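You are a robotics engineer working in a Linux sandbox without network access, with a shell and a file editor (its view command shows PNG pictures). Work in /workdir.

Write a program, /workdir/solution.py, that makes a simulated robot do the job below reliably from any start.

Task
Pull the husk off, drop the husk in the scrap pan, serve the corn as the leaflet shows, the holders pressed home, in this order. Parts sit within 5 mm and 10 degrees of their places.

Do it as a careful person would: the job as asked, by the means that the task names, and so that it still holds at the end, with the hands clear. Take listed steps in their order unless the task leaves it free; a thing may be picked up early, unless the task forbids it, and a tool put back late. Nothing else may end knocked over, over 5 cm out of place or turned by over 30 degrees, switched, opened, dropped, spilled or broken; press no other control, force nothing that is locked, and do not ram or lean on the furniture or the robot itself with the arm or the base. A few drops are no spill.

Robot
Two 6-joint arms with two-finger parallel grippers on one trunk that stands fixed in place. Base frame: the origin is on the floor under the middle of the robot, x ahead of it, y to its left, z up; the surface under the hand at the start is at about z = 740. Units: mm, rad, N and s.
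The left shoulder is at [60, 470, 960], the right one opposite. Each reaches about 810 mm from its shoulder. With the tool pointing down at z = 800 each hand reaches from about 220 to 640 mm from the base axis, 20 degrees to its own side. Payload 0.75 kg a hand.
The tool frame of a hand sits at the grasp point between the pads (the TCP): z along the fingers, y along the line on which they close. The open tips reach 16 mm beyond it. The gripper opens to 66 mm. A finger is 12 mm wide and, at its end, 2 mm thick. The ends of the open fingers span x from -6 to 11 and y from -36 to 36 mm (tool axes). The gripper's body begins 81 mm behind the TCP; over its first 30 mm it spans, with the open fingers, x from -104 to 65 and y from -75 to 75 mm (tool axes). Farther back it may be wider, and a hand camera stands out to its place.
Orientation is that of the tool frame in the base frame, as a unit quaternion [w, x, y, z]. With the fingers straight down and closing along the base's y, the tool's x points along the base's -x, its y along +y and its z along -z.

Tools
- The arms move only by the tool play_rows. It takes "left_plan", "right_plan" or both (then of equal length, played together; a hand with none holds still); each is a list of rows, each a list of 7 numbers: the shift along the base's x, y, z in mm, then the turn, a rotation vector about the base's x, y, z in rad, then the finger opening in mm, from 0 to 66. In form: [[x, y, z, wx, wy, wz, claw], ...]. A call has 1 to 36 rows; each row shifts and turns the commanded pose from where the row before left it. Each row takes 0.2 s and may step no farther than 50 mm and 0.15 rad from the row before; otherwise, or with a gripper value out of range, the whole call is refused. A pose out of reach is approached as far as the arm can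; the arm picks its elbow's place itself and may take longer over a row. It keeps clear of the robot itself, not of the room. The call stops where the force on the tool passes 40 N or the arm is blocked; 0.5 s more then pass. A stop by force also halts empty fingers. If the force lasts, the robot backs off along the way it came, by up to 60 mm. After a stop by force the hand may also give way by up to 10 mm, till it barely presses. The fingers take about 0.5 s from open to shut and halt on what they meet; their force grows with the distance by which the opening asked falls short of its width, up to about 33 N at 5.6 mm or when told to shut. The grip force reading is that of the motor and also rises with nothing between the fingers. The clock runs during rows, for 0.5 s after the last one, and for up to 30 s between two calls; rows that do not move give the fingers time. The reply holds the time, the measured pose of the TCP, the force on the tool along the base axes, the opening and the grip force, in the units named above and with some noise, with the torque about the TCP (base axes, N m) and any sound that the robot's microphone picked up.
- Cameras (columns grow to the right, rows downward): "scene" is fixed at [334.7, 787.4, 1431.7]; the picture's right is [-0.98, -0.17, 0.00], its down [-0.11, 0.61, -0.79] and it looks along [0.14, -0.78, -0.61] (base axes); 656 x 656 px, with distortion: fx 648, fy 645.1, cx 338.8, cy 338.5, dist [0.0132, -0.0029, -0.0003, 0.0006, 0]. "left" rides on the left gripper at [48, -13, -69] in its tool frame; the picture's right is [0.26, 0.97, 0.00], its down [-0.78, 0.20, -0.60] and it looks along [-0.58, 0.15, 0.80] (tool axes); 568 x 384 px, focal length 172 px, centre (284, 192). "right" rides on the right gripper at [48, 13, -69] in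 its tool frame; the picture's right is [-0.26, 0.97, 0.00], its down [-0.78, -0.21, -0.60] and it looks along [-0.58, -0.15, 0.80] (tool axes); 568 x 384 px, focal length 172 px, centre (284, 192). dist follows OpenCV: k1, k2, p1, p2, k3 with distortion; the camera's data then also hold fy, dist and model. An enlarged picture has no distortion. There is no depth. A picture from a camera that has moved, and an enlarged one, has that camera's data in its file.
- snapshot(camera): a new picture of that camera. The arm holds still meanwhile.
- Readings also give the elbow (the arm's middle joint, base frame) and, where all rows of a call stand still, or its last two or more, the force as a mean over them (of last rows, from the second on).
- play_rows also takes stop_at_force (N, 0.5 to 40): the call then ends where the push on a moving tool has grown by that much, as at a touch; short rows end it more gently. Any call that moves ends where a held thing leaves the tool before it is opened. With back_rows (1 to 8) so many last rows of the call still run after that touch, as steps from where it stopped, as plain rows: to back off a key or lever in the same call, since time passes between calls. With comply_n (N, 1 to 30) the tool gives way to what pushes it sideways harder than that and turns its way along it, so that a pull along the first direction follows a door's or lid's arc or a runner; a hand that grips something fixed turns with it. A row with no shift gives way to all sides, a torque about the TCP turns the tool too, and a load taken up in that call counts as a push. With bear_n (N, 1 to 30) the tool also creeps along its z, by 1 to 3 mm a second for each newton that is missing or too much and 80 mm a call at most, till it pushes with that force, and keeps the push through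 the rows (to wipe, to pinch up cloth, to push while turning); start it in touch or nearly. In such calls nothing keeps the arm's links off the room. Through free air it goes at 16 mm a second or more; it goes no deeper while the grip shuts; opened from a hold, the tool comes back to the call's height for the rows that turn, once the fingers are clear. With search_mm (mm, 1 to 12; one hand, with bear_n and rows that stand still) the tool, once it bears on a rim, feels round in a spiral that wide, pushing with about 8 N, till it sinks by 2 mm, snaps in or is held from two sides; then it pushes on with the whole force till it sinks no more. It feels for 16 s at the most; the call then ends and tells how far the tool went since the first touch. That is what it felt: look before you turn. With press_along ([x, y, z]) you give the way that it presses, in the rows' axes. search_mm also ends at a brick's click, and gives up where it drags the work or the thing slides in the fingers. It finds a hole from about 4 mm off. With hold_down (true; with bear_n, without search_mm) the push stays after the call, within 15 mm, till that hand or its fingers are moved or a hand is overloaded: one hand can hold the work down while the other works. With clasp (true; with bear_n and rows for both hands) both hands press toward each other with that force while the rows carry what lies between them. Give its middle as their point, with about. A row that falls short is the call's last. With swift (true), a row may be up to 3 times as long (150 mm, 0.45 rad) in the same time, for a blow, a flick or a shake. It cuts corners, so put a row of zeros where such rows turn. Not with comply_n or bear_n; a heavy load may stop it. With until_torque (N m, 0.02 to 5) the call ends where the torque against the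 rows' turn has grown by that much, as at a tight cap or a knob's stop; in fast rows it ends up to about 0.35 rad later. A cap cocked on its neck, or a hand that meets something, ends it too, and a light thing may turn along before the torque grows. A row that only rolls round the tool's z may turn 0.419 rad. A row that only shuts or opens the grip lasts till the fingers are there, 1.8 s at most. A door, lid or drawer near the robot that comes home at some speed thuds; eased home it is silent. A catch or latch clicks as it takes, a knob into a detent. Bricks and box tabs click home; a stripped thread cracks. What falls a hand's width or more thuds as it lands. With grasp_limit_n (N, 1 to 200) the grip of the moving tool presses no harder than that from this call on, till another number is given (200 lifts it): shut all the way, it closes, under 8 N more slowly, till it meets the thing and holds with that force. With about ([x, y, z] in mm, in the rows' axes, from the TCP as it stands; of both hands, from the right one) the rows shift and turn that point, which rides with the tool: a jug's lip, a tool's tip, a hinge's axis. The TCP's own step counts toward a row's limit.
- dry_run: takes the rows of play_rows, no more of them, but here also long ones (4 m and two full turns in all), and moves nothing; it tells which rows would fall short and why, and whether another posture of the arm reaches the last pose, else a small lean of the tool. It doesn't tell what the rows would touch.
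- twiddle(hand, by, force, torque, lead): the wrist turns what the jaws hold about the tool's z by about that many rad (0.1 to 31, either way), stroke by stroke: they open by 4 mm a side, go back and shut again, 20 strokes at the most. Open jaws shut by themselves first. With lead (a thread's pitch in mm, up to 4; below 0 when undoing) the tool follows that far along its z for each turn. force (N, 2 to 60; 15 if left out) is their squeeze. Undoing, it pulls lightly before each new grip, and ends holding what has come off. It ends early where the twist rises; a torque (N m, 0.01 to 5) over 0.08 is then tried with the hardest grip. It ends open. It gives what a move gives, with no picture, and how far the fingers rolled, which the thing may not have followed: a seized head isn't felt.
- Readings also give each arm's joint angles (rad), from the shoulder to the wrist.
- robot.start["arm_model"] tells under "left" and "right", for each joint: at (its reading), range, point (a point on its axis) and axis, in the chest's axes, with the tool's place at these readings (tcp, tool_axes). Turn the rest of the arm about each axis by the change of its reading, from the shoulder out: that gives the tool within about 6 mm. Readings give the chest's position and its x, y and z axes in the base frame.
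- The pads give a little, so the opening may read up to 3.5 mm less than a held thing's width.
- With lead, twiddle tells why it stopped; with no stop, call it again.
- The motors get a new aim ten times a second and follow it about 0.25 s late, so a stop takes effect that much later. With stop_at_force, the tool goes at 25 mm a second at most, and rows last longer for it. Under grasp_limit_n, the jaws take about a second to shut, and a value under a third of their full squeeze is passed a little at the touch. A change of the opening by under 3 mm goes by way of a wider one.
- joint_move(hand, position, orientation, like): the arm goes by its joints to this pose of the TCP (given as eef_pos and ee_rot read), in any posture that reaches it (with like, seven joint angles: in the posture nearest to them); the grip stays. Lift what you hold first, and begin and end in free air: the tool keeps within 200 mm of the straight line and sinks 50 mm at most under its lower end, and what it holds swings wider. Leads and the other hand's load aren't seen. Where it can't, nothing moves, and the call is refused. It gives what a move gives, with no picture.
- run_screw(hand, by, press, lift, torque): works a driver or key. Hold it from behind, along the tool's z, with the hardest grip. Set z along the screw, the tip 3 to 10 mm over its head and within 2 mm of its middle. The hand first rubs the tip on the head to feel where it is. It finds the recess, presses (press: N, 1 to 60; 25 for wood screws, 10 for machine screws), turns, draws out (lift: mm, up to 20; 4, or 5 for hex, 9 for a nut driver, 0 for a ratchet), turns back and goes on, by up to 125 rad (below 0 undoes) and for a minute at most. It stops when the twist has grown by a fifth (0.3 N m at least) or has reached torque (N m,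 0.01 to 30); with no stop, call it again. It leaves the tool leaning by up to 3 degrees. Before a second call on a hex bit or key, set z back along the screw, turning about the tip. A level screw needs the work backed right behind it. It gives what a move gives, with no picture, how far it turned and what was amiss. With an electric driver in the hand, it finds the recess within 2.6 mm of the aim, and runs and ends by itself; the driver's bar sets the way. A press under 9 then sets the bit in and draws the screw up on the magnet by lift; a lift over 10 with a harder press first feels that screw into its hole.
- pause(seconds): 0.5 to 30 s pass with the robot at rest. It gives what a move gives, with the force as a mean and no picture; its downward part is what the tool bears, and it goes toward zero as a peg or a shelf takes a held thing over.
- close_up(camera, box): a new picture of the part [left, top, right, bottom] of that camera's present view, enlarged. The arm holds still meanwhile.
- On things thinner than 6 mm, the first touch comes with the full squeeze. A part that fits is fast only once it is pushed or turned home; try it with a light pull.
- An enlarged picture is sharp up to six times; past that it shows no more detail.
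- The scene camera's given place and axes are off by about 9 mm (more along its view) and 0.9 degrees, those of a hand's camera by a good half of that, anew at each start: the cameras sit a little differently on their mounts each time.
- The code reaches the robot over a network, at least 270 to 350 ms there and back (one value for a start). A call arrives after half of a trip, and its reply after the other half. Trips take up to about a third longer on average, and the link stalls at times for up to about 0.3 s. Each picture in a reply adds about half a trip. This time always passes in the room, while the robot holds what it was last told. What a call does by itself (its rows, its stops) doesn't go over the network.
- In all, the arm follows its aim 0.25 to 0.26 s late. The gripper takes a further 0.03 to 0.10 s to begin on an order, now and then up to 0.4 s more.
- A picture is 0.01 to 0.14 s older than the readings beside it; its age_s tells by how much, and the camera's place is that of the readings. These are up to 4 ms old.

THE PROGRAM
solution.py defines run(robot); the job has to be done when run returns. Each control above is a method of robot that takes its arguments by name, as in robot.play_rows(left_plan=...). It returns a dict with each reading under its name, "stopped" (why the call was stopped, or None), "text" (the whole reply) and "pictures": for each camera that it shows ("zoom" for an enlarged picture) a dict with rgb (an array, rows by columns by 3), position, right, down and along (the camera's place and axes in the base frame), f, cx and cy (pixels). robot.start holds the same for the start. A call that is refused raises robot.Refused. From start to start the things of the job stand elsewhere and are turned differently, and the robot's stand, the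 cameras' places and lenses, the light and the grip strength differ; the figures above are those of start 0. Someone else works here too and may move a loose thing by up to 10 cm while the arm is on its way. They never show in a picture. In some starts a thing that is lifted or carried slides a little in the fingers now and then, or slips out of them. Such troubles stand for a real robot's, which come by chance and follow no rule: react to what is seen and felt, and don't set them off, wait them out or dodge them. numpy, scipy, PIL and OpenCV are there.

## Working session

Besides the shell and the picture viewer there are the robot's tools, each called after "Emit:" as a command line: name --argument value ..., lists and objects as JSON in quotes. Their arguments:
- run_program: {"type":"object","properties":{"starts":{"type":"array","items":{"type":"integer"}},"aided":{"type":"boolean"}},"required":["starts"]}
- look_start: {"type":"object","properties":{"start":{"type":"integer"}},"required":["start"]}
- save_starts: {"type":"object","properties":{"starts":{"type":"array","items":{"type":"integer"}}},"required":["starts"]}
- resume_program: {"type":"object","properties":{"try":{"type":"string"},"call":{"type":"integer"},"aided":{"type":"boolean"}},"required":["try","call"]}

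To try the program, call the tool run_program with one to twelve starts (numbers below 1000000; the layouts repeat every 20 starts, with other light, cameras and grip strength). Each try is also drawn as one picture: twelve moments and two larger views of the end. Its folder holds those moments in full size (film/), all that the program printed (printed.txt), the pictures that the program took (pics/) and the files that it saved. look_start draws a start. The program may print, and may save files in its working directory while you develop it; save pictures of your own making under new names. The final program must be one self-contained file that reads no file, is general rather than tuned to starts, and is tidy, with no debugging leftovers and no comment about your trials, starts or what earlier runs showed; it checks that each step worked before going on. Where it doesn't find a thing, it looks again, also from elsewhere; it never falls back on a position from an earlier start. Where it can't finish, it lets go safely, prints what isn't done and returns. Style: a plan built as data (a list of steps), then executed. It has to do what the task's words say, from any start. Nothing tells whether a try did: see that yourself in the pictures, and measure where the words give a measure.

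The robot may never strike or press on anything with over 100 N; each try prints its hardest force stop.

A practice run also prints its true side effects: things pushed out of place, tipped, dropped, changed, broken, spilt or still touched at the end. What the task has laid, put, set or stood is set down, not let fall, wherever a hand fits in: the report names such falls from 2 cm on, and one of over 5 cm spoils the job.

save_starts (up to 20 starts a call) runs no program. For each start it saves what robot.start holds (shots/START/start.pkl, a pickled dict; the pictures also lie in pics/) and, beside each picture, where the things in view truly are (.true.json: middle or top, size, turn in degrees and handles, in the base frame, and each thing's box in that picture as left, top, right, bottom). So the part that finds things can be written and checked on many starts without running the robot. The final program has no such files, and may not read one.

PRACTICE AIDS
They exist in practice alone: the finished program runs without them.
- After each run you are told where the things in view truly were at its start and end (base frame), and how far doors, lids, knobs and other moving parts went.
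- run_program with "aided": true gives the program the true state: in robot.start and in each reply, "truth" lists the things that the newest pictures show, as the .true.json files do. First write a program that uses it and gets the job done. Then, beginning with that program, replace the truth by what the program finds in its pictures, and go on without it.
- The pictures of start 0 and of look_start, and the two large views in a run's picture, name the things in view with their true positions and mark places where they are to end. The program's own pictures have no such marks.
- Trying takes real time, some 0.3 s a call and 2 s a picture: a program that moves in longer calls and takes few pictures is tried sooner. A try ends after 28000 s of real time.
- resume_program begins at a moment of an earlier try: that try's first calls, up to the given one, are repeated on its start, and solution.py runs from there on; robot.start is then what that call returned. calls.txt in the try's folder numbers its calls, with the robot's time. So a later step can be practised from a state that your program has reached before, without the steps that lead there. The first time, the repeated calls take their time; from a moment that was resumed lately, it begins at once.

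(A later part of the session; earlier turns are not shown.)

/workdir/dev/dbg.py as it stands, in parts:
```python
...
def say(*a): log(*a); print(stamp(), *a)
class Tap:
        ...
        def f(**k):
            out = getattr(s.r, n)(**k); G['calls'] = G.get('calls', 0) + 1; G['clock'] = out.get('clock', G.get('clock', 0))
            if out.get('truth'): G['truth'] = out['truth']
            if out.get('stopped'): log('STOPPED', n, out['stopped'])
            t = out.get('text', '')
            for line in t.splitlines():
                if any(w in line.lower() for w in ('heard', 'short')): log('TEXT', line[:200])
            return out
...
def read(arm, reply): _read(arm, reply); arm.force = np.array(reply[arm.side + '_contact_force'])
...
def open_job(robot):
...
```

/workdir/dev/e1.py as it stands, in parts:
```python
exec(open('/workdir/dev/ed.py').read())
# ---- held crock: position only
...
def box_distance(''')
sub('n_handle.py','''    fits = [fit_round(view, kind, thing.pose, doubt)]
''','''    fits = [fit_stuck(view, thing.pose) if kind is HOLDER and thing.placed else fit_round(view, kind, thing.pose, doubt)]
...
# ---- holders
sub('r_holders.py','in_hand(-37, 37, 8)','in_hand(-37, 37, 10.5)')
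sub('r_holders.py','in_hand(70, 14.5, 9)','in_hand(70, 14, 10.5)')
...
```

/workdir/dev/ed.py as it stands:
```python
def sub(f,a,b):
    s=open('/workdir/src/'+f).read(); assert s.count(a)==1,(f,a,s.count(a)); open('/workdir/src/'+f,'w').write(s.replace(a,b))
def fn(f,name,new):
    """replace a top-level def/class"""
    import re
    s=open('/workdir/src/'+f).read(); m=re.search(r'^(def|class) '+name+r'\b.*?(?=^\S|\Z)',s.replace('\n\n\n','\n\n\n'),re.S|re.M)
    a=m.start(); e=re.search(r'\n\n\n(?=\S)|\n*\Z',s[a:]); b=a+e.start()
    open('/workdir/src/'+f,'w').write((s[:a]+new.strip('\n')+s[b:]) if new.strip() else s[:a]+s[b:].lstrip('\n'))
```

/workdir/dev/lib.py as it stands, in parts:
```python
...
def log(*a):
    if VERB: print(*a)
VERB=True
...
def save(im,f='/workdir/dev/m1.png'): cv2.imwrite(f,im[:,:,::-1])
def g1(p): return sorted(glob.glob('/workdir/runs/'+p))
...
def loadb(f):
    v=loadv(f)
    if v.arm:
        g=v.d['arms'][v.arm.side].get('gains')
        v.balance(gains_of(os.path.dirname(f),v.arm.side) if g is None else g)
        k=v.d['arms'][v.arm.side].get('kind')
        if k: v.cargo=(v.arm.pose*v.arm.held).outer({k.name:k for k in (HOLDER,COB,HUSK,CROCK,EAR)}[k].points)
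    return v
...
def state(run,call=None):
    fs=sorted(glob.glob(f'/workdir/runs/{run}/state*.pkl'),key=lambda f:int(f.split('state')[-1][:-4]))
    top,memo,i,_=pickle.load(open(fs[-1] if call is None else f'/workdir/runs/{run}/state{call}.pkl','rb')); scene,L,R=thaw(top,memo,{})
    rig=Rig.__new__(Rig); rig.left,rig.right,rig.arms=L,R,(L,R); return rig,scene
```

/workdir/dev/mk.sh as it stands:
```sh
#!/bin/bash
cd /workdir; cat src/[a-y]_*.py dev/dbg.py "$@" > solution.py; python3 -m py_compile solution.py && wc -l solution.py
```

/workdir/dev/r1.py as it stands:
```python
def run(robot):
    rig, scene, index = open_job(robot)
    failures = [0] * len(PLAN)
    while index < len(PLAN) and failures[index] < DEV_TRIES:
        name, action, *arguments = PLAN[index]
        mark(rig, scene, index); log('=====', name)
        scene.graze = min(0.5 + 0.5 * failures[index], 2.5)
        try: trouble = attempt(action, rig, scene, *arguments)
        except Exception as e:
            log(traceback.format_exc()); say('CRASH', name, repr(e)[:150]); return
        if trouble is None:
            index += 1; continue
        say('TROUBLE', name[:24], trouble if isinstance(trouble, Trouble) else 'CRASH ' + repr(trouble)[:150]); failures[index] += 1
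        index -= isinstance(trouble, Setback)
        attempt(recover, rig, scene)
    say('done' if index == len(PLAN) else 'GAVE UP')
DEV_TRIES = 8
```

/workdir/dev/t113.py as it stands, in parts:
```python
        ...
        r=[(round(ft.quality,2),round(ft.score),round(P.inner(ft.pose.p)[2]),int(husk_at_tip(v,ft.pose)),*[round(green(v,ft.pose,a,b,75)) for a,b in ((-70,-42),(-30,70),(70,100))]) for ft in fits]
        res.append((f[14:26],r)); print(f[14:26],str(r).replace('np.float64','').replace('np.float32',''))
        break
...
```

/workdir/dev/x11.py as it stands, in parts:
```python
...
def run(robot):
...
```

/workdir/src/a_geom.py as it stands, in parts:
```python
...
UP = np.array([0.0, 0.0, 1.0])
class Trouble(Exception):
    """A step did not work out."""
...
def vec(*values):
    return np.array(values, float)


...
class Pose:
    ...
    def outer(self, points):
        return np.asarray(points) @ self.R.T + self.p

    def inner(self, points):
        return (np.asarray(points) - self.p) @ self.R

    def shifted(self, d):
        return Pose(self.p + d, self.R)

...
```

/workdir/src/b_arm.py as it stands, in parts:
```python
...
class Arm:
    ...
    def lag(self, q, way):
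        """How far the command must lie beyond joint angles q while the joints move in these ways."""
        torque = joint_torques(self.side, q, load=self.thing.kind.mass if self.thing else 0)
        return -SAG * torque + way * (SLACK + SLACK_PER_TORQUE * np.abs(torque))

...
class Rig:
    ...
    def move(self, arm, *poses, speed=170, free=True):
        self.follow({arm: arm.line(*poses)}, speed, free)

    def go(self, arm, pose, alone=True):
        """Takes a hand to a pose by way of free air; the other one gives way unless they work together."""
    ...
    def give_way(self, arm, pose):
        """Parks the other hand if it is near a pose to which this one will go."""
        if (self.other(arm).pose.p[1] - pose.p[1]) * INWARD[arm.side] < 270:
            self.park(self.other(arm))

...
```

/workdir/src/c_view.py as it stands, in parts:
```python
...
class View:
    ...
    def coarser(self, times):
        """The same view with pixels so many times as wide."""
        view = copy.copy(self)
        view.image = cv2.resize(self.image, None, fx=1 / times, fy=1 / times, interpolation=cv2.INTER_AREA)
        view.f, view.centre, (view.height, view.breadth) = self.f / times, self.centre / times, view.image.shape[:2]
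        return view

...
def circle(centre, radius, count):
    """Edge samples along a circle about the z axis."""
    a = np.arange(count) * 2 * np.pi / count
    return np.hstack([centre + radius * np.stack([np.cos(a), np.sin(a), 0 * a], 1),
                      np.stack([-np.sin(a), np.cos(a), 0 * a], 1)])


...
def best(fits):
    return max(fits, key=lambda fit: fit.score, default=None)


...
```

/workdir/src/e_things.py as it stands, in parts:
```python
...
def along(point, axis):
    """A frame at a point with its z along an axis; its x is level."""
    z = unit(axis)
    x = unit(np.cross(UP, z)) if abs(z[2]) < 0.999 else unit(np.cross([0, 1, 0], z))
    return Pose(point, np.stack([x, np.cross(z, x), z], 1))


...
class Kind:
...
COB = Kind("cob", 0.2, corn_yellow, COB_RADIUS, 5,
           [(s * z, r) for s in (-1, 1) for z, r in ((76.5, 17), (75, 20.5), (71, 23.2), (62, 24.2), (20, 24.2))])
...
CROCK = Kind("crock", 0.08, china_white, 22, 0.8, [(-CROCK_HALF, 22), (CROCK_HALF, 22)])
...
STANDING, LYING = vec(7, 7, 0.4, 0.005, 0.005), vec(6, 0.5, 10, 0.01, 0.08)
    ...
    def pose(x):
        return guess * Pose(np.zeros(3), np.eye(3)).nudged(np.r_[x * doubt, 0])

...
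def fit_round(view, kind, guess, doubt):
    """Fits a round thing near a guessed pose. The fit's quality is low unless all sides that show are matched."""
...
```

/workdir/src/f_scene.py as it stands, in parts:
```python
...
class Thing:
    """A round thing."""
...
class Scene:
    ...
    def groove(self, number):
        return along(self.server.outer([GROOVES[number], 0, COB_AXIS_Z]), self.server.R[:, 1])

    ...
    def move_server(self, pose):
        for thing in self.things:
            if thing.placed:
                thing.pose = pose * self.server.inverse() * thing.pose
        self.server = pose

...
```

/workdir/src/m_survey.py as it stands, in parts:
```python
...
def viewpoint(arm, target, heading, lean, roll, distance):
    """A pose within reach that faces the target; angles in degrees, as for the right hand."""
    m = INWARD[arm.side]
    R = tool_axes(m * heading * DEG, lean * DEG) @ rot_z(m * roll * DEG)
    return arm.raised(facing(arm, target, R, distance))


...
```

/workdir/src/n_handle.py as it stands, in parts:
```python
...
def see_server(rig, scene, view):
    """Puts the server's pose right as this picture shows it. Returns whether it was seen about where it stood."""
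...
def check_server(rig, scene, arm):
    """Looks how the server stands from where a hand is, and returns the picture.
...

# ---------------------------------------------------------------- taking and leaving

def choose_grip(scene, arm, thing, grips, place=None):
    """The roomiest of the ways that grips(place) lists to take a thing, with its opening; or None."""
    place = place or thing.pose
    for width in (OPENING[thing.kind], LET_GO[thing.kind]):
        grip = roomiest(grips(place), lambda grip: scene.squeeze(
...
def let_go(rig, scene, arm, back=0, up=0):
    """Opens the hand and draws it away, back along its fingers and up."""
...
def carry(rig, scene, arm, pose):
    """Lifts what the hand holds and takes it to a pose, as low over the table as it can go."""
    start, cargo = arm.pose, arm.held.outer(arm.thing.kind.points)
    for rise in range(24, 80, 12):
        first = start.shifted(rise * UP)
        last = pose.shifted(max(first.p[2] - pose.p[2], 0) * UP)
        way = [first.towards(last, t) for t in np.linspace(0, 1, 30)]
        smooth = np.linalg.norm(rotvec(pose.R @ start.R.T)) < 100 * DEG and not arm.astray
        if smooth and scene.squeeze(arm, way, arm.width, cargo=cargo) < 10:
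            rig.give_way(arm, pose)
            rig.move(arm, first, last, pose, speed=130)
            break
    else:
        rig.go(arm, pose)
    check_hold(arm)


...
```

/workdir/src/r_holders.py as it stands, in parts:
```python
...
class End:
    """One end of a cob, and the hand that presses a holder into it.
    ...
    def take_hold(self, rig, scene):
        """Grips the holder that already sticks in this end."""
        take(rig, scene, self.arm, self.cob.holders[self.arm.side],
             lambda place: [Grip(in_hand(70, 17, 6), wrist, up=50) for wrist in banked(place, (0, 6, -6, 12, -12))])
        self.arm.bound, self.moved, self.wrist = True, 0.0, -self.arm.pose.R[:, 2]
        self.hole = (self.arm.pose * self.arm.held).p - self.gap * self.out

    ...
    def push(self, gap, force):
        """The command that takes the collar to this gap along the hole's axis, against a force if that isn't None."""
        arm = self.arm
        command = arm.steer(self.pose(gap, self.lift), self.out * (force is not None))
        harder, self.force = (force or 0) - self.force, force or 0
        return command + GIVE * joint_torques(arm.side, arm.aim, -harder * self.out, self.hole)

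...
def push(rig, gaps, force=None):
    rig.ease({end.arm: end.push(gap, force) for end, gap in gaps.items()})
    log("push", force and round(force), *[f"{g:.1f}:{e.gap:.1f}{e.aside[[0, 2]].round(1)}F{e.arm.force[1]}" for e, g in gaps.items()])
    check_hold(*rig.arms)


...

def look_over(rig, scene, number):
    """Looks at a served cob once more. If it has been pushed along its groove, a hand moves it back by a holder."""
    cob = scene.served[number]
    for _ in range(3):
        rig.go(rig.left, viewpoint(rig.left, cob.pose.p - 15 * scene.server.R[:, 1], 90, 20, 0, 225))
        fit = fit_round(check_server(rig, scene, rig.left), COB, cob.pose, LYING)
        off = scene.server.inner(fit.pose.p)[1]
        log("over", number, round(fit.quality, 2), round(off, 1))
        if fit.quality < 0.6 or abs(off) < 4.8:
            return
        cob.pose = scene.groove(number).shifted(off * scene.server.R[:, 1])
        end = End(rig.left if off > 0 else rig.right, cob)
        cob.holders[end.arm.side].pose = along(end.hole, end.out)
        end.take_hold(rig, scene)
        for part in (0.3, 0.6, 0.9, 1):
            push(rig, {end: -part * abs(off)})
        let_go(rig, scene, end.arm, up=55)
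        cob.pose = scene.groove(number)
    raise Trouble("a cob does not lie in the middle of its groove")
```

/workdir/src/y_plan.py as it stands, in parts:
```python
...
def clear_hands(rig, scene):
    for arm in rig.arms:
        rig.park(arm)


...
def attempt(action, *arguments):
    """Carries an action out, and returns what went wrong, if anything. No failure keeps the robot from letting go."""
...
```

```bash
cd /workdir/dev && cat > t117.py <<'E'
exec(open('lib.py').read()); VERB=False
import re
for lg in g1('0[345]*/log.txt'):
    txt=open(lg).read(); run=os.path.dirname(lg)
    ms=re.findall(r'server (v\d+) [^\n]*\n\[\d+s #\d+\] over (\d) ([\d.]+) ([-\d.]+)',txt)
    if not ms: continue
    try: rig,scene=state(os.path.basename(run))
    except Exception as e: continue
    scene.graze=0.5; out=[]
    for name,k,q,off in ms:
        v=loadb(glob.glob(f'{run}/{name}_*.png')[0]); k=int(k)
        scene.move_server(v.server); see_server(rig,scene,v)
        fits=[fit_round(v,COB,scene.groove(k).shifted(mm*scene.server.R[:,1]),LYING) for mm in (0,-9,9,-18,18)]
        b=max(fits,key=lambda f:f.quality); s=best(fits)
        o=lambda f:round(scene.server.inner(f.pose.p)[1],1)
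        out.append(f"{q}/{off} q{b.quality:.2f}/{o(b)} s{s.quality:.2f}/{o(s)}")
    print(run[-12:],' | '.join(out))
E
time python3 t117.py | cut -c1-170
```

```text
041_start148 0.64/-0.3 q0.71/-0.1 s0.71/-0.1 | 0.66/-5.3 q0.69/-5.4 s0.69/-5.4 | 0.72/-1.2 q0.72/-1.2 s0.72/-1.2 | 0.73/-0.2 q0.74/0.0 s0.74/0.0 | 0.71/0.5 q0.72/0.9 s0.7
046_start141 0.81/-1.3 q0.79/-1.1 s0.78/-1.2 | 0.77/-1.9 q0.78/-1.7 s0.78/-1.7 | 0.8/-1.2 q0.81/-1.2 s0.81/-1.2 | 0.77/1.2 q0.77/1.4 s0.77/1.4
048_start158 0.63/-1.9 q0.63/-1.8 s0.59/3.3 | 0.69/-2.4 q0.69/-2.3 s0.69/-2.3 | 0.73/-0.9 q0.74/-0.8 s0.74/-0.8 | 0.72/1.0 q0.75/1.1 s0.75/1.1
049_start160 0.72/-3.8 q0.76/-3.5 s0.76/-3.5 | 0.76/-0.5 q0.77/-0.3 s0.77/-0.3 | 0.77/0.4 q0.77/0.5 s0.77/0.5 | 0.8/-1.6 q0.81/-1.6 s0.81/-1.6
049_start161 0.7/-1.7 q0.72/-0.7 s0.72/-0.7 | 0.72/-3.1 q0.73/-2.9 s0.73/-2.9 | 0.74/-1.8 q0.75/-1.4 s0.75/-1.4 | 0.82/-1.3 q0.84/-1.1 s0.84/-0.9
049_start162 0.8/-1.1 q0.81/-1.1 s0.81/-1.1 | 0.76/-0.5 q0.76/-0.5 s0.76/-0.5 | 0.74/-0.2 q0.75/-0.0 s0.75/-0.0 | 0.83/-0.7 q0.83/-0.7 s0.83/-0.7
049_start163 0.9/-1.6 q0.90/-1.2 s0.90/-1.2 | 0.81/-3.0 q0.81/-3.0 s0.81/-3.0 | 0.84/-2.3 q0.85/-2.2 s0.85/-2.2 | 0.84/-1.1 q0.85/-0.5 s0.85/-0.9
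049_start164 0.86/-2.6 q0.86/-2.6 s0.86/-2.6 | 0.78/-0.7 q0.79/-0.5 s0.79/-0.5 | 0.74/-1.8 q0.74/-1.6 s0.74/-1.6 | 0.8/-2.0 q0.81/-1.8 s0.81/-1.8
049_start165 0.83/-1.7 q0.85/-1.6 s0.85/-1.6 | 0.85/-0.9 q0.85/-1.0 s0.85/-1.0 | 0.82/-0.8 q0.83/-0.8 s0.83/-0.8 | 0.86/-2.3 q0.87/-2.2 s0.87/-2.2
049_start166 0.82/-0.4 q0.83/-0.1 s0.83/-0.1 | 0.78/-0.7 q0.78/-0.1 s0.78/-0.1 | 0.81/-1.5 q0.82/-1.5 s0.82/-1.5 | 0.89/-1.5 q0.89/-1.4 s0.89/-1.4
049_start167 0.86/-1.0 q0.86/-1.0 s0.86/-1.0 | 0.82/-0.7 q0.83/-0.5 s0.83/-0.5 | 0.82/0.1 q0.83/0.9 s0.83/0.9 | 0.86/0.8 q0.86/1.0 s0.86/1.0
049_start168 0.84/0.4 q0.84/0.6 s0.84/0.6 | 0.7/-1.3 q0.70/-1.2 s0.70/-1.2 | 0.71/0.3 q0.71/0.4 s0.71/0.4 | 0.82/-1.6 q0.82/-1.6 s0.82/-1.6
049_start171 0.75/-0.3 q0.76/-0.2 s0.76/-0.2 | 0.7/-3.5 q0.72/-3.4 s0.70/-3.5 | 0.73/-1.3 q0.73/-1.3 s0.73/-1.3 | 0.78/0.5 q0.78/0.6 s0.78/0.6
049_start178 0.73/-2.1 q0.75/-0.4 s0.73/-2.1 | 0.67/-2.2 q0.69/-2.1 s0.69/-2.1 | 0.71/-2.6 q0.72/-2.4 s0.72/-2.4 | 0.76/-2.1 q0.74/-2.0 s0.73/-1.9
050_start169 0.77/0.4 q0.78/0.6 s0.78/0.6 | 0.72/0.3 q0.74/0.8 s0.74/0.8 | 0.75/1.0 q0.76/1.2 s0.76/1.2 | 0.82/-0.4 q0.83/-0.4 s0.83/-0.4
050_start170 0.46/1.3 q0.74/12.6 s0.74/12.6 | 0.66/-2.5 q0.68/1.3 s0.68/1.3 | 0.68/-1.0 q0.68/-0.9 s0.68/-0.9 | 0.79/-1.2 q0.81/-1.1 s0.79/-1.1
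050_start172 0.8/-0.3 q0.84/-0.2 s0.82/-0.1 | 0.79/-1.0 q0.79/-1.0 s0.79/-1.0 | 0.82/-0.6 q0.82/-0.5 s0.82/-0.5 | 0.86/-1.5 q0.87/-1.6 s0.87/-1.6
050_start173 0.71/-0.3 q0.74/-0.3 s0.73/0.5 | 0.77/-0.4 q0.77/-0.3 s0.75/-0.4 | 0.8/-0.8 q0.82/-0.6 s0.82/-0.6 | 0.83/-0.4 q0.83/-0.4 s0.83/-0.4
050_start174 0.75/0.3 q0.82/0.4 s0.82/0.5 | 0.82/0.5 q0.82/0.6 s0.82/0.6 | 0.85/0.2 q0.86/0.3 s0.86/0.3 | 0.85/-0.9 q0.86/-0.9 s0.86/-0.9
050_start175 0.82/-2.1 q0.83/-1.8 s0.83/-1.8 | 0.76/-0.6 q0.77/-0.5 s0.77/-0.5 | 0.78/-1.2 q0.79/-1.2 s0.79/-1.2 | 0.75/-3.4 q0.76/-3.3 s0.75/-3.2
050_start176 0.87/-0.7 q0.87/-0.5 s0.87/-0.5 | 0.82/0.6 q0.82/1.0 s0.82/1.0 | 0.85/-1.9 q0.86/-1.8 s0.86/-1.8 | 0.87/-0.2 q0.87/-0.0 s0.87/-0.0
050_start177 0.85/0.1 q0.86/0.2 s0.86/0.2 | 0.72/0.1 q0.73/0.3 s0.73/0.3 | 0.8/-1.5 q0.81/-1.5 s0.81/-1.5 | 0.86/0.9 q0.86/0.8 s0.86/0.8
050_start179 0.79/-0.1 q0.79/0.0 s0.79/0.0 | 0.62/-0.7 q0.68/-0.5 s0.64/-0.6 | 0.66/-0.7 q0.67/-0.5 s0.67/-0.5 | 0.79/0.0 q0.80/0.2 s0.80/0.2
050_start180 0.82/-1.3 q0.81/-1.2 s0.81/-1.2 | 0.77/-0.8 q0.78/-0.7 s0.78/-0.7 | 0.78/-0.9 q0.78/-1.0 s0.78/-0.9 | 0.84/-2.2 q0.85/-2.2 s0.85/-2.2
050_start189 0.76/-1.9 q0.80/1.4 s0.78/-1.7 | 0.72/-1.9 q0.73/-1.7 s0.73/-1.7 | 0.72/-1.3 q0.72/-1.2 s0.72/-1.2 | 0.83/-2.9 q0.83/-2.8 s0.83/-2.8
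050_start191 0.7/-1.0 q0.75/-0.5 s0.70/-0.8 | 0.73/-0.9 q0.75/-0.1 s0.75/-0.1 | 0.72/0.2 q0.77/0.2 s0.72/0.4 | 0.84/0.3 q0.84/0.3 s0.84/0.3
real	0m53.658s
user	0m52.884s
sys	0m0.306s
```

```bash
cd /workdir && cat > /tmp/e2.py <<'E'
exec(open('/workdir/dev/ed.py').read())
fn('r_holders.py','look_over','''def see_served(rig, scene, number):
    """How far a served cob is seen to lie to the left of its groove's middle."""
    for heading, distance, least in ((90, 225, 0.6), (70, 255, 0.55), (100, 200, 0.45)):
        rig.go(rig.left, viewpoint(rig.left, scene.groove(number).outer(-15 * UP), heading, 20, 0, distance))
        view = check_server(rig, scene, rig.left)
        guesses = [scene.groove(number).shifted(mm * scene.server.R[:, 1]) for mm in (0, -9, 9, -18, 18)]
        fit = max((fit_round(view, COB, guess, LYING) for guess in guesses), key=lambda fit: fit.quality)
        log("over", number, round(fit.quality, 2), round(scene.server.inner(fit.pose.p)[1], 1))
        if fit.quality > least:
            return scene.server.inner(fit.pose.p)[1]
    raise Trouble("a served cob is not seen in its groove")


def look_over(rig, scene, number):
    """Looks at a served cob once more. If it has been pushed along its groove, a hand moves it back by a holder."""
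    cob = scene.served[number]
    for _ in range(3):
        off = see_served(rig, scene, number)
        if abs(off) < 4.8:
            return
        cob.pose = scene.groove(number).shifted(off * scene.server.R[:, 1])
        end = End(rig.left if off > 0 else rig.right, cob)
        cob.holders[end.arm.side].pose = along(end.hole, end.out)
        end.take_hold(rig, scene)
        for part in (0.3, 0.6, 0.9, 1):
            push(rig, {end: -part * abs(off)})
        let_go(rig, scene, end.arm, up=55)
        cob.pose = scene.groove(number)
    raise Trouble("a cob does not lie in the middle of its groove")
''')
sub('n_handle.py','''    """Lifts what the hand holds and takes it to a pose, as low over the table as it can go."""
    start, cargo = arm.pose, arm.held.outer(arm.thing.kind.points)
    for rise in range(24, 80, 12):
''','''    """Lifts what the hand holds and takes it to a pose: low over the table, but with room to slide in the fingers."""
    start = arm.pose
    cargo = start.inner((start * arm.held).outer(arm.thing.kind.points) - SLIDE * UP)
    for rise in range(24, 92, 6):
''')
sub('n_handle.py','''# ---------------------------------------------------------------- taking and leaving

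''','''# ---------------------------------------------------------------- taking and leaving

SLIDE = 13.0      # how far a thing can slide down in the fingers and still be held


''')
E
python3 /tmp/e2.py && grep -n "carry(" src/*.py && dev/mk.sh dev/r1.py
```

```text
src/n_handle.py:376:def carry(rig, scene, arm, pose):
src/n_handle.py:453:    carry(rig, scene, arm, grip.pose(place).shifted(22 * UP))
src/q_serve.py:169:    carry(rig, scene, arm, grip.pose(place()).shifted(28 * UP))
src/q_serve.py:260:    carry(rig, scene, arm, aim(arm.held, scene.ring(), wrist).shifted(60 * UP + 82 * wrist))
2847 solution.py
```

```bash
cd /workdir && cat > /tmp/e3.py <<'E'
exec(open('/workdir/dev/ed.py').read())
sub('n_handle.py','''            rig.give_way(arm, pose)
            rig.move(arm, first, last, pose, speed=130)
''','''            log("carry", rise)
            rig.give_way(arm, pose)
            rig.move(arm, first, last, pose, speed=130)
''')
E
python3 /tmp/e3.py && dev/mk.sh dev/r1.py
```

```text
2848 solution.py
```

Emit:
resume_program --try "050_start170" --call 419

```text
start 170: the program ran to its end; ended at 895 s after 64 calls; force stops 0; side effects: none; picture: runs/052_start170/film.png
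truly, at the start (base frame, mm): husk middle [332.0, 328.0, 778.0], turned -94.0 degrees; scrap pan inside top [527.0, -266.0, 744.0], turned 96.0 degrees; corn server middle [439.0, 7.0, 749.0], turned -83.0 degrees; trimmed cob middle [329.0, 262.0, 778.0], turned 88.0 degrees; trimmed cob middle [406.0, 267.0, 774.0], turned -98.0 degrees; trimmed cob middle [483.0, 263.0, 774.0], turned -98.0 degrees; trimmed cob middle [560.0, 259.0, 774.0], turned -98.0 degrees; butter crock middle [358.0, -390.0, 770.0], turned -93.0 degrees; corn holder middle [345.0, -186.0, 786.0], turned -93.0 degrees; corn holder middle [343.0, -232.0, 786.0], turned -93.0 degrees; corn holder middle [340.0, -278.0, 786.0], turned -93.0 degrees; corn holder middle [338.0, -324.0, 786.0], turned -93.0 degrees; corn holder middle [393.0, -189.0, 786.0], turned -93.0 degrees; corn holder middle [391.0, -235.0, 786.0], turned -93.0 degrees; corn holder middle [388.0, -281.0, 786.0], turned -93.0 degrees; corn holder middle [386.0, -327.0, 786.0], turned -93.0 degrees
truly, at the end (base frame, mm): husk middle [524.0, -261.0, 771.0], turned 97.0 degrees; scrap pan inside top [527.0, -266.0, 744.0], turned 96.0 degrees; corn server middle [434.0, 26.0, 749.0], turned -83.0 degrees; trimmed cob middle [308.0, 9.0, 770.0], turned 7.0 degrees; trimmed cob middle [372.0, 17.0, 770.0], turned 7.0 degrees; trimmed cob middle [435.0, 26.0, 770.0], turned -54.0 degrees; trimmed cob middle [499.0, 33.0, 770.0], turned 7.0 degrees; butter crock middle [566.0, 43.0, 766.0], turned 8.0 degrees; corn holder middle [318.0, -75.0, 770.0], turned -173.0 degrees; corn holder middle [382.0, -68.0, 770.0], turned -173.0 degrees; corn holder middle [445.0, -59.0, 770.0], turned -173.0 degrees; corn holder middle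 [508.0, -51.0, 770.0], turned -174.0 degrees; corn holder middle [362.0, 101.0, 770.0], turned 6.0 degrees; corn holder middle [425.0, 110.0, 770.0], turned 7.0 degrees; corn holder middle [489.0, 118.0, 770.0], turned 179.0 degrees; holder board middle [363.0, -292.0, 758.0], turned -93.0 degrees
from /workdir/runs/050_start170/state419.pkl 0.9
[895s #483] done
```

Emit:
resume_program --try "050_start170" --call 507

```text
start 170: the program ran to its end; ended at 1786 s after 639 calls; force stops 0; side effects: none; picture: runs/053_start170/film.png
truly, at the start (base frame, mm): husk middle [332.0, 328.0, 778.0], turned -94.0 degrees; scrap pan inside top [527.0, -266.0, 744.0], turned 96.0 degrees; corn server middle [439.0, 7.0, 749.0], turned -83.0 degrees; trimmed cob middle [329.0, 262.0, 778.0], turned 88.0 degrees; trimmed cob middle [406.0, 267.0, 774.0], turned -98.0 degrees; trimmed cob middle [483.0, 263.0, 774.0], turned -98.0 degrees; trimmed cob middle [560.0, 259.0, 774.0], turned -98.0 degrees; butter crock middle [358.0, -390.0, 770.0], turned -93.0 degrees; corn holder middle [345.0, -186.0, 786.0], turned -93.0 degrees; corn holder middle [343.0, -232.0, 786.0], turned -93.0 degrees; corn holder middle [340.0, -278.0, 786.0], turned -93.0 degrees; corn holder middle [338.0, -324.0, 786.0], turned -93.0 degrees; corn holder middle [393.0, -189.0, 786.0], turned -93.0 degrees; corn holder middle [391.0, -235.0, 786.0], turned -93.0 degrees; corn holder middle [388.0, -281.0, 786.0], turned -93.0 degrees; corn holder middle [386.0, -327.0, 786.0], turned -93.0 degrees
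truly, at the end (base frame, mm): husk middle [524.0, -261.0, 771.0], turned 97.0 degrees; scrap pan inside top [527.0, -266.0, 744.0], turned 96.0 degrees; corn server middle [434.0, 26.0, 749.0], turned -83.0 degrees; trimmed cob middle [308.0, 9.0, 770.0], turned 7.0 degrees; trimmed cob middle [372.0, 17.0, 770.0], turned 7.0 degrees; trimmed cob middle [435.0, 26.0, 770.0], turned -109.0 degrees; trimmed cob middle [499.0, 33.0, 770.0], turned 7.0 degrees; corn holder middle [318.0, -75.0, 770.0], turned -173.0 degrees; corn holder middle [382.0, -68.0, 770.0], turned -173.0 degrees; corn holder middle [445.0, -59.0, 770.0], turned -173.0 degrees; corn holder middle [508.0, -51.0, 770.0], turned -173.0 degrees; corn holder middle [425.0, 110.0, 770.0], turned 6.0 degrees; corn holder middle [489.0, 118.0, 770.0], turned -174.0 degrees; holder board middle [363.0, -292.0, 758.0], turned -93.0 degrees; cob board middle [446.0, 303.0, 748.0], turned -93.0 degrees; scrap pan middle [527.0, -266.0, 765.0], turned -84.0 degrees
from /workdir/runs/039_start137/state539.pkl 49.9
[941s #557] TROUBLE find the butter crock st a move was cut short: out of reach
[1126s #658] TROUBLE set the butter crock in  the crock is not seen to sit in the ring
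[1224s #735] TROUBLE set the butter crock in  no crock was found
[1318s #812] TROUBLE set the butter crock in  no crock was found
[1409s #887] TROUBLE set the butter crock in  no crock was found
[1502s #963] TROUBLE set the butter crock in  no crock was found
[1593s #1033] TROUBLE set the butter crock in  no crock was found
[1686s #1103] TROUBLE set the butter crock in  no crock was found
[1780s #1177] TROUBLE set the butter crock in  no crock was found
[1786s #1178] GAVE UP
```

View /workdir/runs/053_start170/film.png

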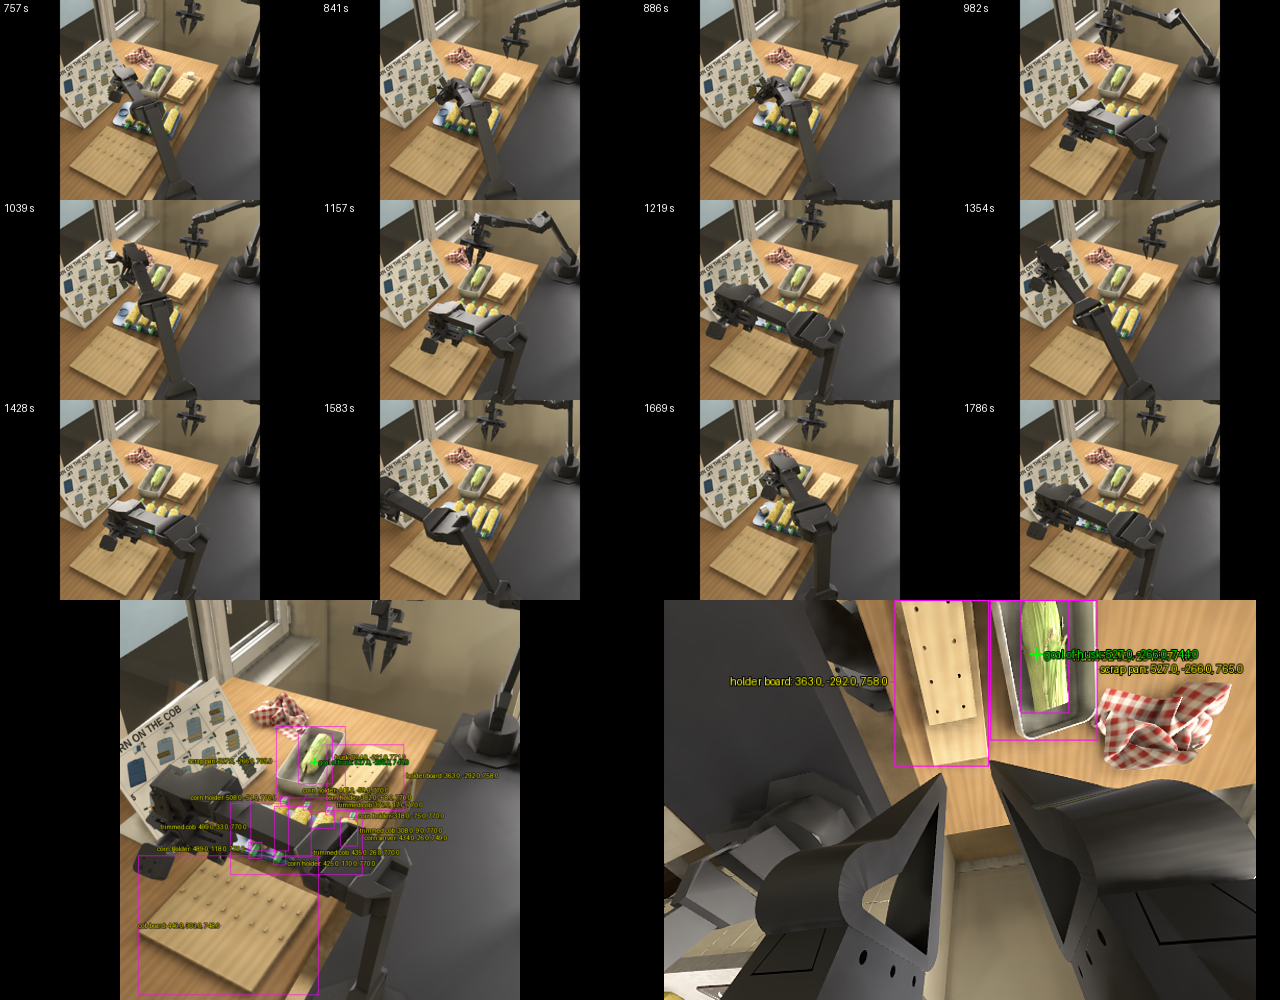

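```bash
cd /workdir && grep -v "down\|^  \|^$" runs/053_start170/log.txt | head -70 | cut -c1-170; grep "carry\|aside\|set down\|over" runs/052_start170/log.txt
```

```text
[0s #539] ===== find the butter crock standing
[922s #542] search crock v122 [(0.12), (0.09), (0.21), (0.24), (0.0), (0.19), (0.05), (0.07), (0.03), (0.01), (0.04), (0.11), (0.01), (0.0)]
[922s #543] confirm crock 0.21 [ 386.7 -395.7  770. ] [-0.  0.  1.]
[922s #543] search crock v122 [(0.0), (0.0), (0.0), (0.0), (0.0), (0.36), (0.0), (0.0), (0.0), (0.0), (0.0), (0.0)]
[922s #543] search crock v121 [(0.21), (0.2), (0.42), (0.05), (0.25), (0.21), (0.04), (0.09), (0.33), (0.17), (0.11), (0.02), (0.13), (0.06)]
[922s #544] confirm crock 0.21 [ 185.9 -493.2  758. ] [ 0. -0.  1.]
[922s #545] confirm crock 0.22 [ 346.8 -311.6  794. ] [-0. -0.  1.]
[922s #546] confirm crock 0.07 [ 249.7 -394.4  758. ] [-0.  0.  1.]
[922s #546] search crock v121 [(0.56), (0.0), (0.0), (0.0), (0.0), (0.0), (0.0), (0.17), (0.0), (0.0), (0.0), (0.16)]
[931s #549] search crock v128 [(0.13), (0.05), (0.07), (0.06), (0.35), (0.36), (0.1), (0.07), (0.06), (0.04), (0.04), (0.06), (0.24), (0.3)]
[931s #550] confirm crock 0.33 [ 290.8 -407.2  758. ] [-0.  0.  1.]
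[931s #551] confirm crock 0.34 [ 256.2 -439.9  758. ] [-0.  0.  1.]
[931s #552] confirm crock 0.28 [ 310.6 -388.3  770. ] [-0.  0.  1.]
[931s #553] confirm crock 0.23 [ 359.9 -361.   770. ] [ 0. -0.  1.]
[931s #553] search crock v128 [(0.0), (0.0), (0.0), (0.0), (0.0), (0.0), (0.0), (0.0), (0.0), (0.0), (0.13), (0.0)]
[931s #553] search crock v127 [(0.33), (0.07), (0.16), (0.43), (0.21), (0.28), (0.32), (0.05), (0.13), (0.14), (0.13), (0.15), (0.27), (0.1)]
[931s #554] confirm crock 0.32 [ 283.4 -414.6  758. ] [-0.  0.  1.]
[931s #555] confirm crock 0.08 [ 349.8 -305.1  794. ] [0. 0. 1.]
[931s #556] confirm crock 0.06 [ 382.8 -391.6  770. ] [ 0. -0.  1.]
[931s #556] search crock v127 [(0.0), (0.14), (0.0), (0.0), (0.0), (0.33), (0.0), (0.0), (0.0), (0.0), (0.0), (0.0)]
[941s #557] TEXT left hand out of reach, approached as far as the arm can: row 1 (row 1: the arm is stretched; short by 3.0 mm and 0.105 rad)
[941s #557] Traceback (most recent call last):
<run_path>.Trouble: a move was cut short: out of reach
[941s #557] TROUBLE find the butter crock st a move was cut short: out of reach
[942s #558] ===== find the butter crock standing
[944s #561] search crock v137 [(0.1), (0.07), (0.26), (0.01), (0.23), (0.0), (0.27), (0.05), (0.05), (0.09), (0.02), (0.12), (0.03), (0.23)]
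[944s #562] confirm crock 0.25 [ 387.1 -390.6  770. ] [-0.  0.  1.]
[944s #563] confirm crock 0.25 [ 337.3 -307.7  794. ] [-0. -0.  1.]
[944s #564] confirm crock 0.23 [ 401.2 -297.4  794. ] [-0.  0.  1.]
[944s #565] confirm crock 0.21 [ 283.6 -459.9  758. ] [-0.  0.  1.]
[944s #565] search crock v137 [(0.0), (0.0), (0.0), (0.0), (0.0), (0.0), (0.0), (0.35), (0.0), (0.0), (0.0), (0.0)]
[944s #565] search crock v136 [(0.23), (0.14), (0.22), (0.4), (0.12), (0.25), (0.05), (0.18), (0.04), (0.16), (0.04), (0.29), (0.04), (0.06)]
[944s #566] confirm crock 0.32 [ 213.4 -509.1  758. ] [-0.  0.  1.]
[944s #567] confirm crock 0.25 [ 337.3 -307.6  794. ] [-0. -0.  1.]
[944s #568] confirm crock 0.06 [ 259.6 -409.1  758. ] [-0.  0.  1.]
[944s #568] search crock v136 [(0.59), (0.0), (0.0), (0.0), (0.16), (0.0), (0.0), (0.5), (0.0), (0.0), (0.0), (0.0)]
[954s #571] search crock v146 [(0.05), (0.08), (0.08), (0.05), (0.36), (0.36), (0.05), (0.03), (0.06), (0.04), (0.04), (0.3), (0.23), (0.06)]
[954s #572] confirm crock 0.33 [ 285.5 -408.7  758. ] [-0.  0.  1.]
[954s #573] confirm crock 0.35 [ 252.3 -440.2  758. ] [-0.  0.  1.]
[954s #574] confirm crock 0.28 [ 305.1 -390.1  770. ] [-0.  0.  1.]
[954s #575] confirm crock 0.22 [ 355.6 -361.6  770. ] [ 0. -0.  1.]
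[954s #575] search crock v146 [(0.0), (0.0), (0.0), (0.0), (0.0), (0.0), (0.0), (0.0), (0.0), (0.0), (0.0), (0.0)]
[954s #575] search crock v145 [(0.33), (0.06), (0.24), (0.17), (0.43), (0.23), (0.11), (0.24), (0.1), (0.12), (0.26), (0.13), (0.14), (0.14)]
[954s #576] confirm crock 0.33 [ 280.5 -413.3  758. ] [-0.  0.  1.]
[954s #577] confirm crock 0.05 [ 378.1 -391.8  770. ] [ 0. -0.  1.]
[954s #578] confirm crock 0.06 [ 341.5 -306.7  794. ] [-0.  0.  1.]
[954s #578] search crock v145 [(0.0), (0.16), (0.0), (0.26), (0.0), (0.0), (0.0), (0.0), (0.0), (0.0), (0.0), (0.0)]
[975s #584] search crock v155 [(0.02)]
[975s #584] search crock v155 [(0.0), (0.0), (0.0)]
[975s #584] search crock v154 [(0.3), (0.4), (0.34), (0.22), (0.16), (0.42), (0.43), (0.27), (0.43), (0.16), (0.26), (0.3), (0.16), (0.37)]
[975s #585] confirm crock 0.33 [ 161.1 -288.4  758. ] [ 0. -0.  1.]
[975s #586] confirm crock 0.23 [ 460.2 -171.7  758. ] [0. 0. 1.]
[975s #586] search crock v154 [(0.0), (0.0), (0.0), (0.0), (0.0), (0.0), (0.0), (0.0), (0.0), (0.0), (0.0), (0.0)]
[982s #589] search crock v159 [(0.03), (0.03), (0.06), (0.35), (0.32), (0.04), (0.35), (0.36), (0.04), (0.04), (0.19)]
[982s #590] confirm crock 0.35 [ 298.5 -377.6  770. ] [ 0. -0.  1.]
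[982s #591] confirm crock 0.35 [ 321.9 -355.7  770. ] [ 0. -0.  1.]
[982s #592] confirm crock 0.35 [ 359.6 -320.9  794. ] [ 0. -0.  1.]
[982s #593] confirm crock 0.33 [ 380.6 -301.3  794. ] [ 0. -0.  1.]
[982s #593] search crock v159 [(0.0), (0.0), (0.0), (0.0), (0.0), (0.0), (0.0), (0.0), (0.0), (0.0), (0.0), (0.0)]
[982s #593] search crock v158 [(0.24), (0.05), (0.37), (0.29), (0.29), (0.36), (0.07), (0.18), (0.29), (0.43), (0.15), (0.2), (0.05), (0.31)]
[982s #594] confirm crock 0.35 [ 373.1 -308.8  794. ] [ 0. -0.  1.]
[982s #595] confirm crock 0.15 [ 663.8 -194.1  758. ] [-0. -0.  1.]
[982s #596] confirm crock 0.2 [ 408.2 -173.7  770. ] [0. 0. 1.]
[982s #597] confirm crock 0.1 [ 678.2 -109.2  758. ] [-0. -0.  1.]
[982s #598] confirm crock 0.08 [ 404.1 -222.7  794. ] [-0.  0.  1.]
[982s #599] confirm crock 0.17 [ 463.7 -150.4  758. ] [-0. -0.  1.]
[982s #599] search crock v158 [(0.31), (0.33), (0.65), (0.0), (0.49), (0.0), (0.0), (0.0), (0.0), (0.0), (0.0), (0.0)]
[982s #600] confirm crock 0.48 [ 660.8 -184.8  761.8] [ 0.2  1.  -0. ]
[982s #601] confirm crock 0.0 [ 673.5 -111.3  762. ] [0.2 1.  0. ]
[982s #602] confirm crock 0.21 [ 461.7 -187.8  762. ] [ 0. -1.  0.]
[778s #427] aside [ 386. -128.  758.] [0. 0. 1.]
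[814s #442] set down -2 [0.1 0.9 0.7] [-1.4 -0.5  2.4]
[844s #454] carry 78
[867s #468] set down 2 [-0.9  1.3  0.2] [-3.3  2.7  2.5]
[870s #473] ===== look cob 1 over
[883s #476] over 0 0.77 -2.2
[883s #476] ===== look cob 2 over
[886s #478] over 1 0.65 -2.8
[886s #478] ===== look cob 3 over
[888s #480] over 2 0.66 -1.1
[888s #480] ===== look cob 4 over
[891s #482] over 3 0.79 -1.0
```

```bash
cd /workdir && tail -2 runs/051_start170/calls.txt && cat > dev/x12.py <<'E'

def find_state(robot): return '050_start170', 419
def run(robot):
    rig, scene, index = open_job(robot)
    for a in rig.arms:
        a.read(robot.start); a.astray = True; a.claw = min(66.0, a.width); a.command = a.reading + a.drift + a.lag(a.q, 0)
    scene.things = [t for t in scene.things if t.kind is not CROCK] + [Thing(CROCK, along(vec(317, 194, 770), UP))]
    say(attempt(look_over, rig, scene, 0))
    clear_hands(rig, scene)
E
dev/mk.sh dev/x12.py; sed -i 's/d, _, f = min(best_); print(.from., f, d);/d, _, f = min(best_); print("from", f, d); assert d < 3;/' dev/dbg.py; grep -n "assert d" dev/dbg.py
```

```text
461 826.8 s play_rows
462 827.1 s close_up
2840 solution.py
74:    d, _, f = min(best_); print("from", f, d); assert d < 3; return f.split('/')[-2], int(f.split('state')[-1][:-4])
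```

Emit:
resume_program --try "051_start170" --call 462

```text
start 170: the program ran to its end; ended at 837 s after 5 calls; force stops 0; side effects: none; picture: runs/054_start170/film.png
truly, at the start (base frame, mm): husk middle [332.0, 328.0, 778.0], turned -94.0 degrees; scrap pan inside top [527.0, -266.0, 744.0], turned 96.0 degrees; corn server middle [439.0, 7.0, 749.0], turned -83.0 degrees; trimmed cob middle [329.0, 262.0, 778.0], turned 88.0 degrees; trimmed cob middle [406.0, 267.0, 774.0], turned -98.0 degrees; trimmed cob middle [483.0, 263.0, 774.0], turned -98.0 degrees; trimmed cob middle [560.0, 259.0, 774.0], turned -98.0 degrees; butter crock middle [358.0, -390.0, 770.0], turned -93.0 degrees; corn holder middle [345.0, -186.0, 786.0], turned -93.0 degrees; corn holder middle [343.0, -232.0, 786.0], turned -93.0 degrees; corn holder middle [340.0, -278.0, 786.0], turned -93.0 degrees; corn holder middle [338.0, -324.0, 786.0], turned -93.0 degrees; corn holder middle [393.0, -189.0, 786.0], turned -93.0 degrees; corn holder middle [391.0, -235.0, 786.0], turned -93.0 degrees; corn holder middle [388.0, -281.0, 786.0], turned -93.0 degrees; corn holder middle [386.0, -327.0, 786.0], turned -93.0 degrees
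truly, at the end (base frame, mm): husk middle [524.0, -261.0, 771.0], turned 97.0 degrees; scrap pan inside top [527.0, -266.0, 744.0], turned 96.0 degrees; corn server middle [434.0, 26.0, 749.0], turned -83.0 degrees; trimmed cob middle [308.0, 9.0, 770.0], turned 7.0 degrees; trimmed cob middle [372.0, 17.0, 770.0], turned 7.0 degrees; trimmed cob middle [435.0, 26.0, 770.0], turned -47.0 degrees; trimmed cob middle [499.0, 33.0, 770.0], turned 7.0 degrees; butter crock middle [317.0, 187.0, 770.0], turned -45.0 degrees; corn holder middle [318.0, -75.0, 770.0], turned -173.0 degrees; corn holder middle [382.0, -68.0, 770.0], turned -173.0 degrees; corn holder middle [445.0, -59.0, 770.0], turned -173.0 degrees; corn holder middle [508.0, -51.0, 770.0], turned -174.0 degrees; corn holder middle [298.0, 94.0, 770.0], turned -173.0 degrees; corn holder middle [362.0, 101.0, 770.0], turned 6.0 degrees; corn holder middle [425.0, 110.0, 770.0], turned 7.0 degrees; holder board middle [363.0, -292.0, 758.0], turned -93.0 degrees
[832s #423] None
```

```bash
cd /workdir && cat > dev/x12.py <<'E'

def find_state(robot): return '050_start170', 419
def run(robot):
    rig, scene, index = open_job(robot)
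    for a in rig.arms:
        a.read(robot.start); a.astray = True; a.claw = min(66.0, a.width); a.command = a.reading + a.drift + a.lag(a.q, 0)
    scene.things = [t for t in scene.things if t.kind is not CROCK] + [Thing(CROCK, along(vec(317, 187, 770), UP))]
    for number, arm, mm in ((1, rig.left, 12), (2, rig.right, 13)):
        cob = scene.served[number]; end = End(arm, cob); end.take_hold(rig, scene)
        for part in (0.3, 0.6, 0.9, 1): push(rig, {end: part * mm})
        let_go(rig, scene, end.arm, up=55)
    for number in range(4): say(attempt(look_over, rig, scene, number))
    clear_hands(rig, scene)
E
dev/mk.sh dev/x12.py
```

```text
2844 solution.py
```

Emit:
resume_program --try "051_start170" --call 462

```text
start 170: the program ran to its end; ended at 913 s after 55 calls; force stops 0; side effects: none; picture: runs/055_start170/film.png
truly, at the start (base frame, mm): husk middle [332.0, 328.0, 778.0], turned -94.0 degrees; scrap pan inside top [527.0, -266.0, 744.0], turned 96.0 degrees; corn server middle [439.0, 7.0, 749.0], turned -83.0 degrees; trimmed cob middle [329.0, 262.0, 778.0], turned 88.0 degrees; trimmed cob middle [406.0, 267.0, 774.0], turned -98.0 degrees; trimmed cob middle [483.0, 263.0, 774.0], turned -98.0 degrees; trimmed cob middle [560.0, 259.0, 774.0], turned -98.0 degrees; butter crock middle [358.0, -390.0, 770.0], turned -93.0 degrees; corn holder middle [345.0, -186.0, 786.0], turned -93.0 degrees; corn holder middle [343.0, -232.0, 786.0], turned -93.0 degrees; corn holder middle [340.0, -278.0, 786.0], turned -93.0 degrees; corn holder middle [338.0, -324.0, 786.0], turned -93.0 degrees; corn holder middle [393.0, -189.0, 786.0], turned -93.0 degrees; corn holder middle [391.0, -235.0, 786.0], turned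 -93.0 degrees; corn holder middle [388.0, -281.0, 786.0], turned -93.0 degrees; corn holder middle [386.0, -327.0, 786.0], turned -93.0 degrees
truly, at the end (base frame, mm): husk middle [524.0, -261.0, 771.0], turned 97.0 degrees; scrap pan inside top [527.0, -266.0, 744.0], turned 96.0 degrees; corn server middle [434.0, 26.0, 749.0], turned -83.0 degrees; trimmed cob middle [308.0, 9.0, 770.0], turned 7.0 degrees; trimmed cob middle [371.0, 27.0, 770.0], turned -129.0 degrees; trimmed cob middle [437.0, 26.0, 771.0], turned 7.0 degrees; trimmed cob middle [499.0, 33.0, 770.0], turned 7.0 degrees; butter crock middle [317.0, 187.0, 770.0], turned -45.0 degrees; corn holder middle [318.0, -75.0, 770.0], turned -173.0 degrees; corn holder middle [382.0, -57.0, 770.0], turned -173.0 degrees; corn holder middle [447.0, -59.0, 770.0], turned -174.0 degrees; corn holder middle [508.0, -51.0, 770.0], turned -173.0 degrees; corn holder middle [360.0, 112.0, 770.0], turned 8.0 degrees; corn holder middle [427.0, 110.0, 771.0], turned 6.0 degrees; corn holder middle [489.0, 118.0, 770.0], turned -175.0 degrees; holder board middle [363.0, -292.0, 758.0], turned -93.0 degrees
[880s #454] None
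[882s #456] None
[906s #471] None
[909s #473] None
```

```bash
cd /workdir && cut -c1-170 runs/055_start170/log.txt
```

```text
[832s #423] see holder v102 [(0.82)] [-0.5 -0.6  0.1]
[842s #429] shut left holder 14.6 [ 0.2  1.9 -2.1]
[843s #430] push None 3.6:1.8[-0.1  0.9]F-4.0
[845s #431] push None 7.2:5.6[-0.8  1.4]F-4.2
[846s #432] push None 10.8:9.5[-0.3  0.4]F-4.7
[848s #433] push None 12.0:10.8[-0.2  0.7]F-6.8
[856s #439] see holder v103 [(0.9)] [0.2 0.4 0.1]
[866s #445] shut right holder 14.4 [-0.5 -0.3 -1.6]
[867s #446] push None 3.9:3.4[1.8 0.4]F4.2
[869s #447] push None 7.8:6.1[1.3 0.8]F5.4
[870s #448] push None 11.7:7.8[-0.1  1.3]F7.8
[872s #449] push None 13.0:8.1[-1.8  1.9]F9.1
[880s #454] server v104 0.79 83 [ 1.7  1.  -0.   0.  -0.1 -0.1]
[880s #454] over 0 0.85 -1.9
[880s #454] None
[882s #456] server v105 0.63 57 [-0.4 -0.5 -0.  -0.  -0.   0. ]
[882s #456] over 1 0.69 3.1
[882s #456] None
[885s #458] server v106 0.67 73 [-0.4 -0.4 -0.4 -0.  -0.  -0.1]
[885s #458] over 2 0.71 -10.3
[889s #460] see holder v107 [(0.85)] [2.  2.  0.1]
[893s #462] shut right holder 14.8 [ 0.1  0.4 -0.1]
[894s #463] push None -3.1:-3.7[0.8 0.4]F-4.9
[896s #464] push None -6.2:-4.4[0.7 0.7]F-5.6
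[897s #465] push None -9.2:-7.7[0.8 0.8]F-5.4
[899s #466] push None -10.3:-10.2[0.3 0.4]F-6.7
[906s #471] server v108 0.67 76 [ 0.2  0.1 -0.3 -0.  -0.   0. ]
[906s #471] over 2 0.8 -0.8
[906s #471] None
[909s #473] server v109 0.68 78 [-0.8 -0.4  0.1 -0.   0.   0.1]
[909s #473] over 3 0.79 -1.2
[909s #473] None
```

```bash
cd /workdir/dev && cat > t118.py <<'E'
exec(open('lib.py').read()); VERB=False
rig,scene=state('050_start170',419); scene.graze=0.5
ims=[]
for f,k in (('055_start170/v105*.png',1),('055_start170/v106*.png',2)):
    v=loadb(g1(f)[0]); scene.move_server(v.server); see_server(rig,scene,v)
    fits=[fit_round(v,COB,scene.groove(k).shifted(mm*scene.server.R[:,1]),LYING) for mm in (0,-9,9,-18,18)]
    print([(round(f.quality,2),round(f.score),round(scene.server.inner(f.pose.p)[1],1)) for f in fits])
    b=max(fits,key=lambda f:f.quality)
    im=cv2.resize(v.rgb,None,fx=3,fy=3,interpolation=cv2.INTER_CUBIC)
    sc=b.at*3*(v.f/v.coarser(max(1, COB.rough / 2 * v.f / np.linalg.norm(b.pose.p - v.pose.p))).f)
    for p,g in zip(sc,b.good): cv2.circle(im,(int(p[0]),int(p[1])),2,(255,0,255) if g else (255,0,0),-1)
    ims.append(im[:800,450:1200])
save(np.hstack(ims))
E
python3 t118.py | sed 's/np.float64//g'
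```

```text
[((0.69), 65, (3.1)), ((0.37), 53, (-8.4)), ((0.66), 66, (7.2)), ((0.29), 50, (-18.4)), ((0.61), 66, (8.2))]
[((0.67), 68, (-5.9)), ((0.71), 70, (-10.3)), ((0.57), 57, (3.1)), ((0.71), 70, (-10.4)), ((0.35), 47, (14.4))]
```

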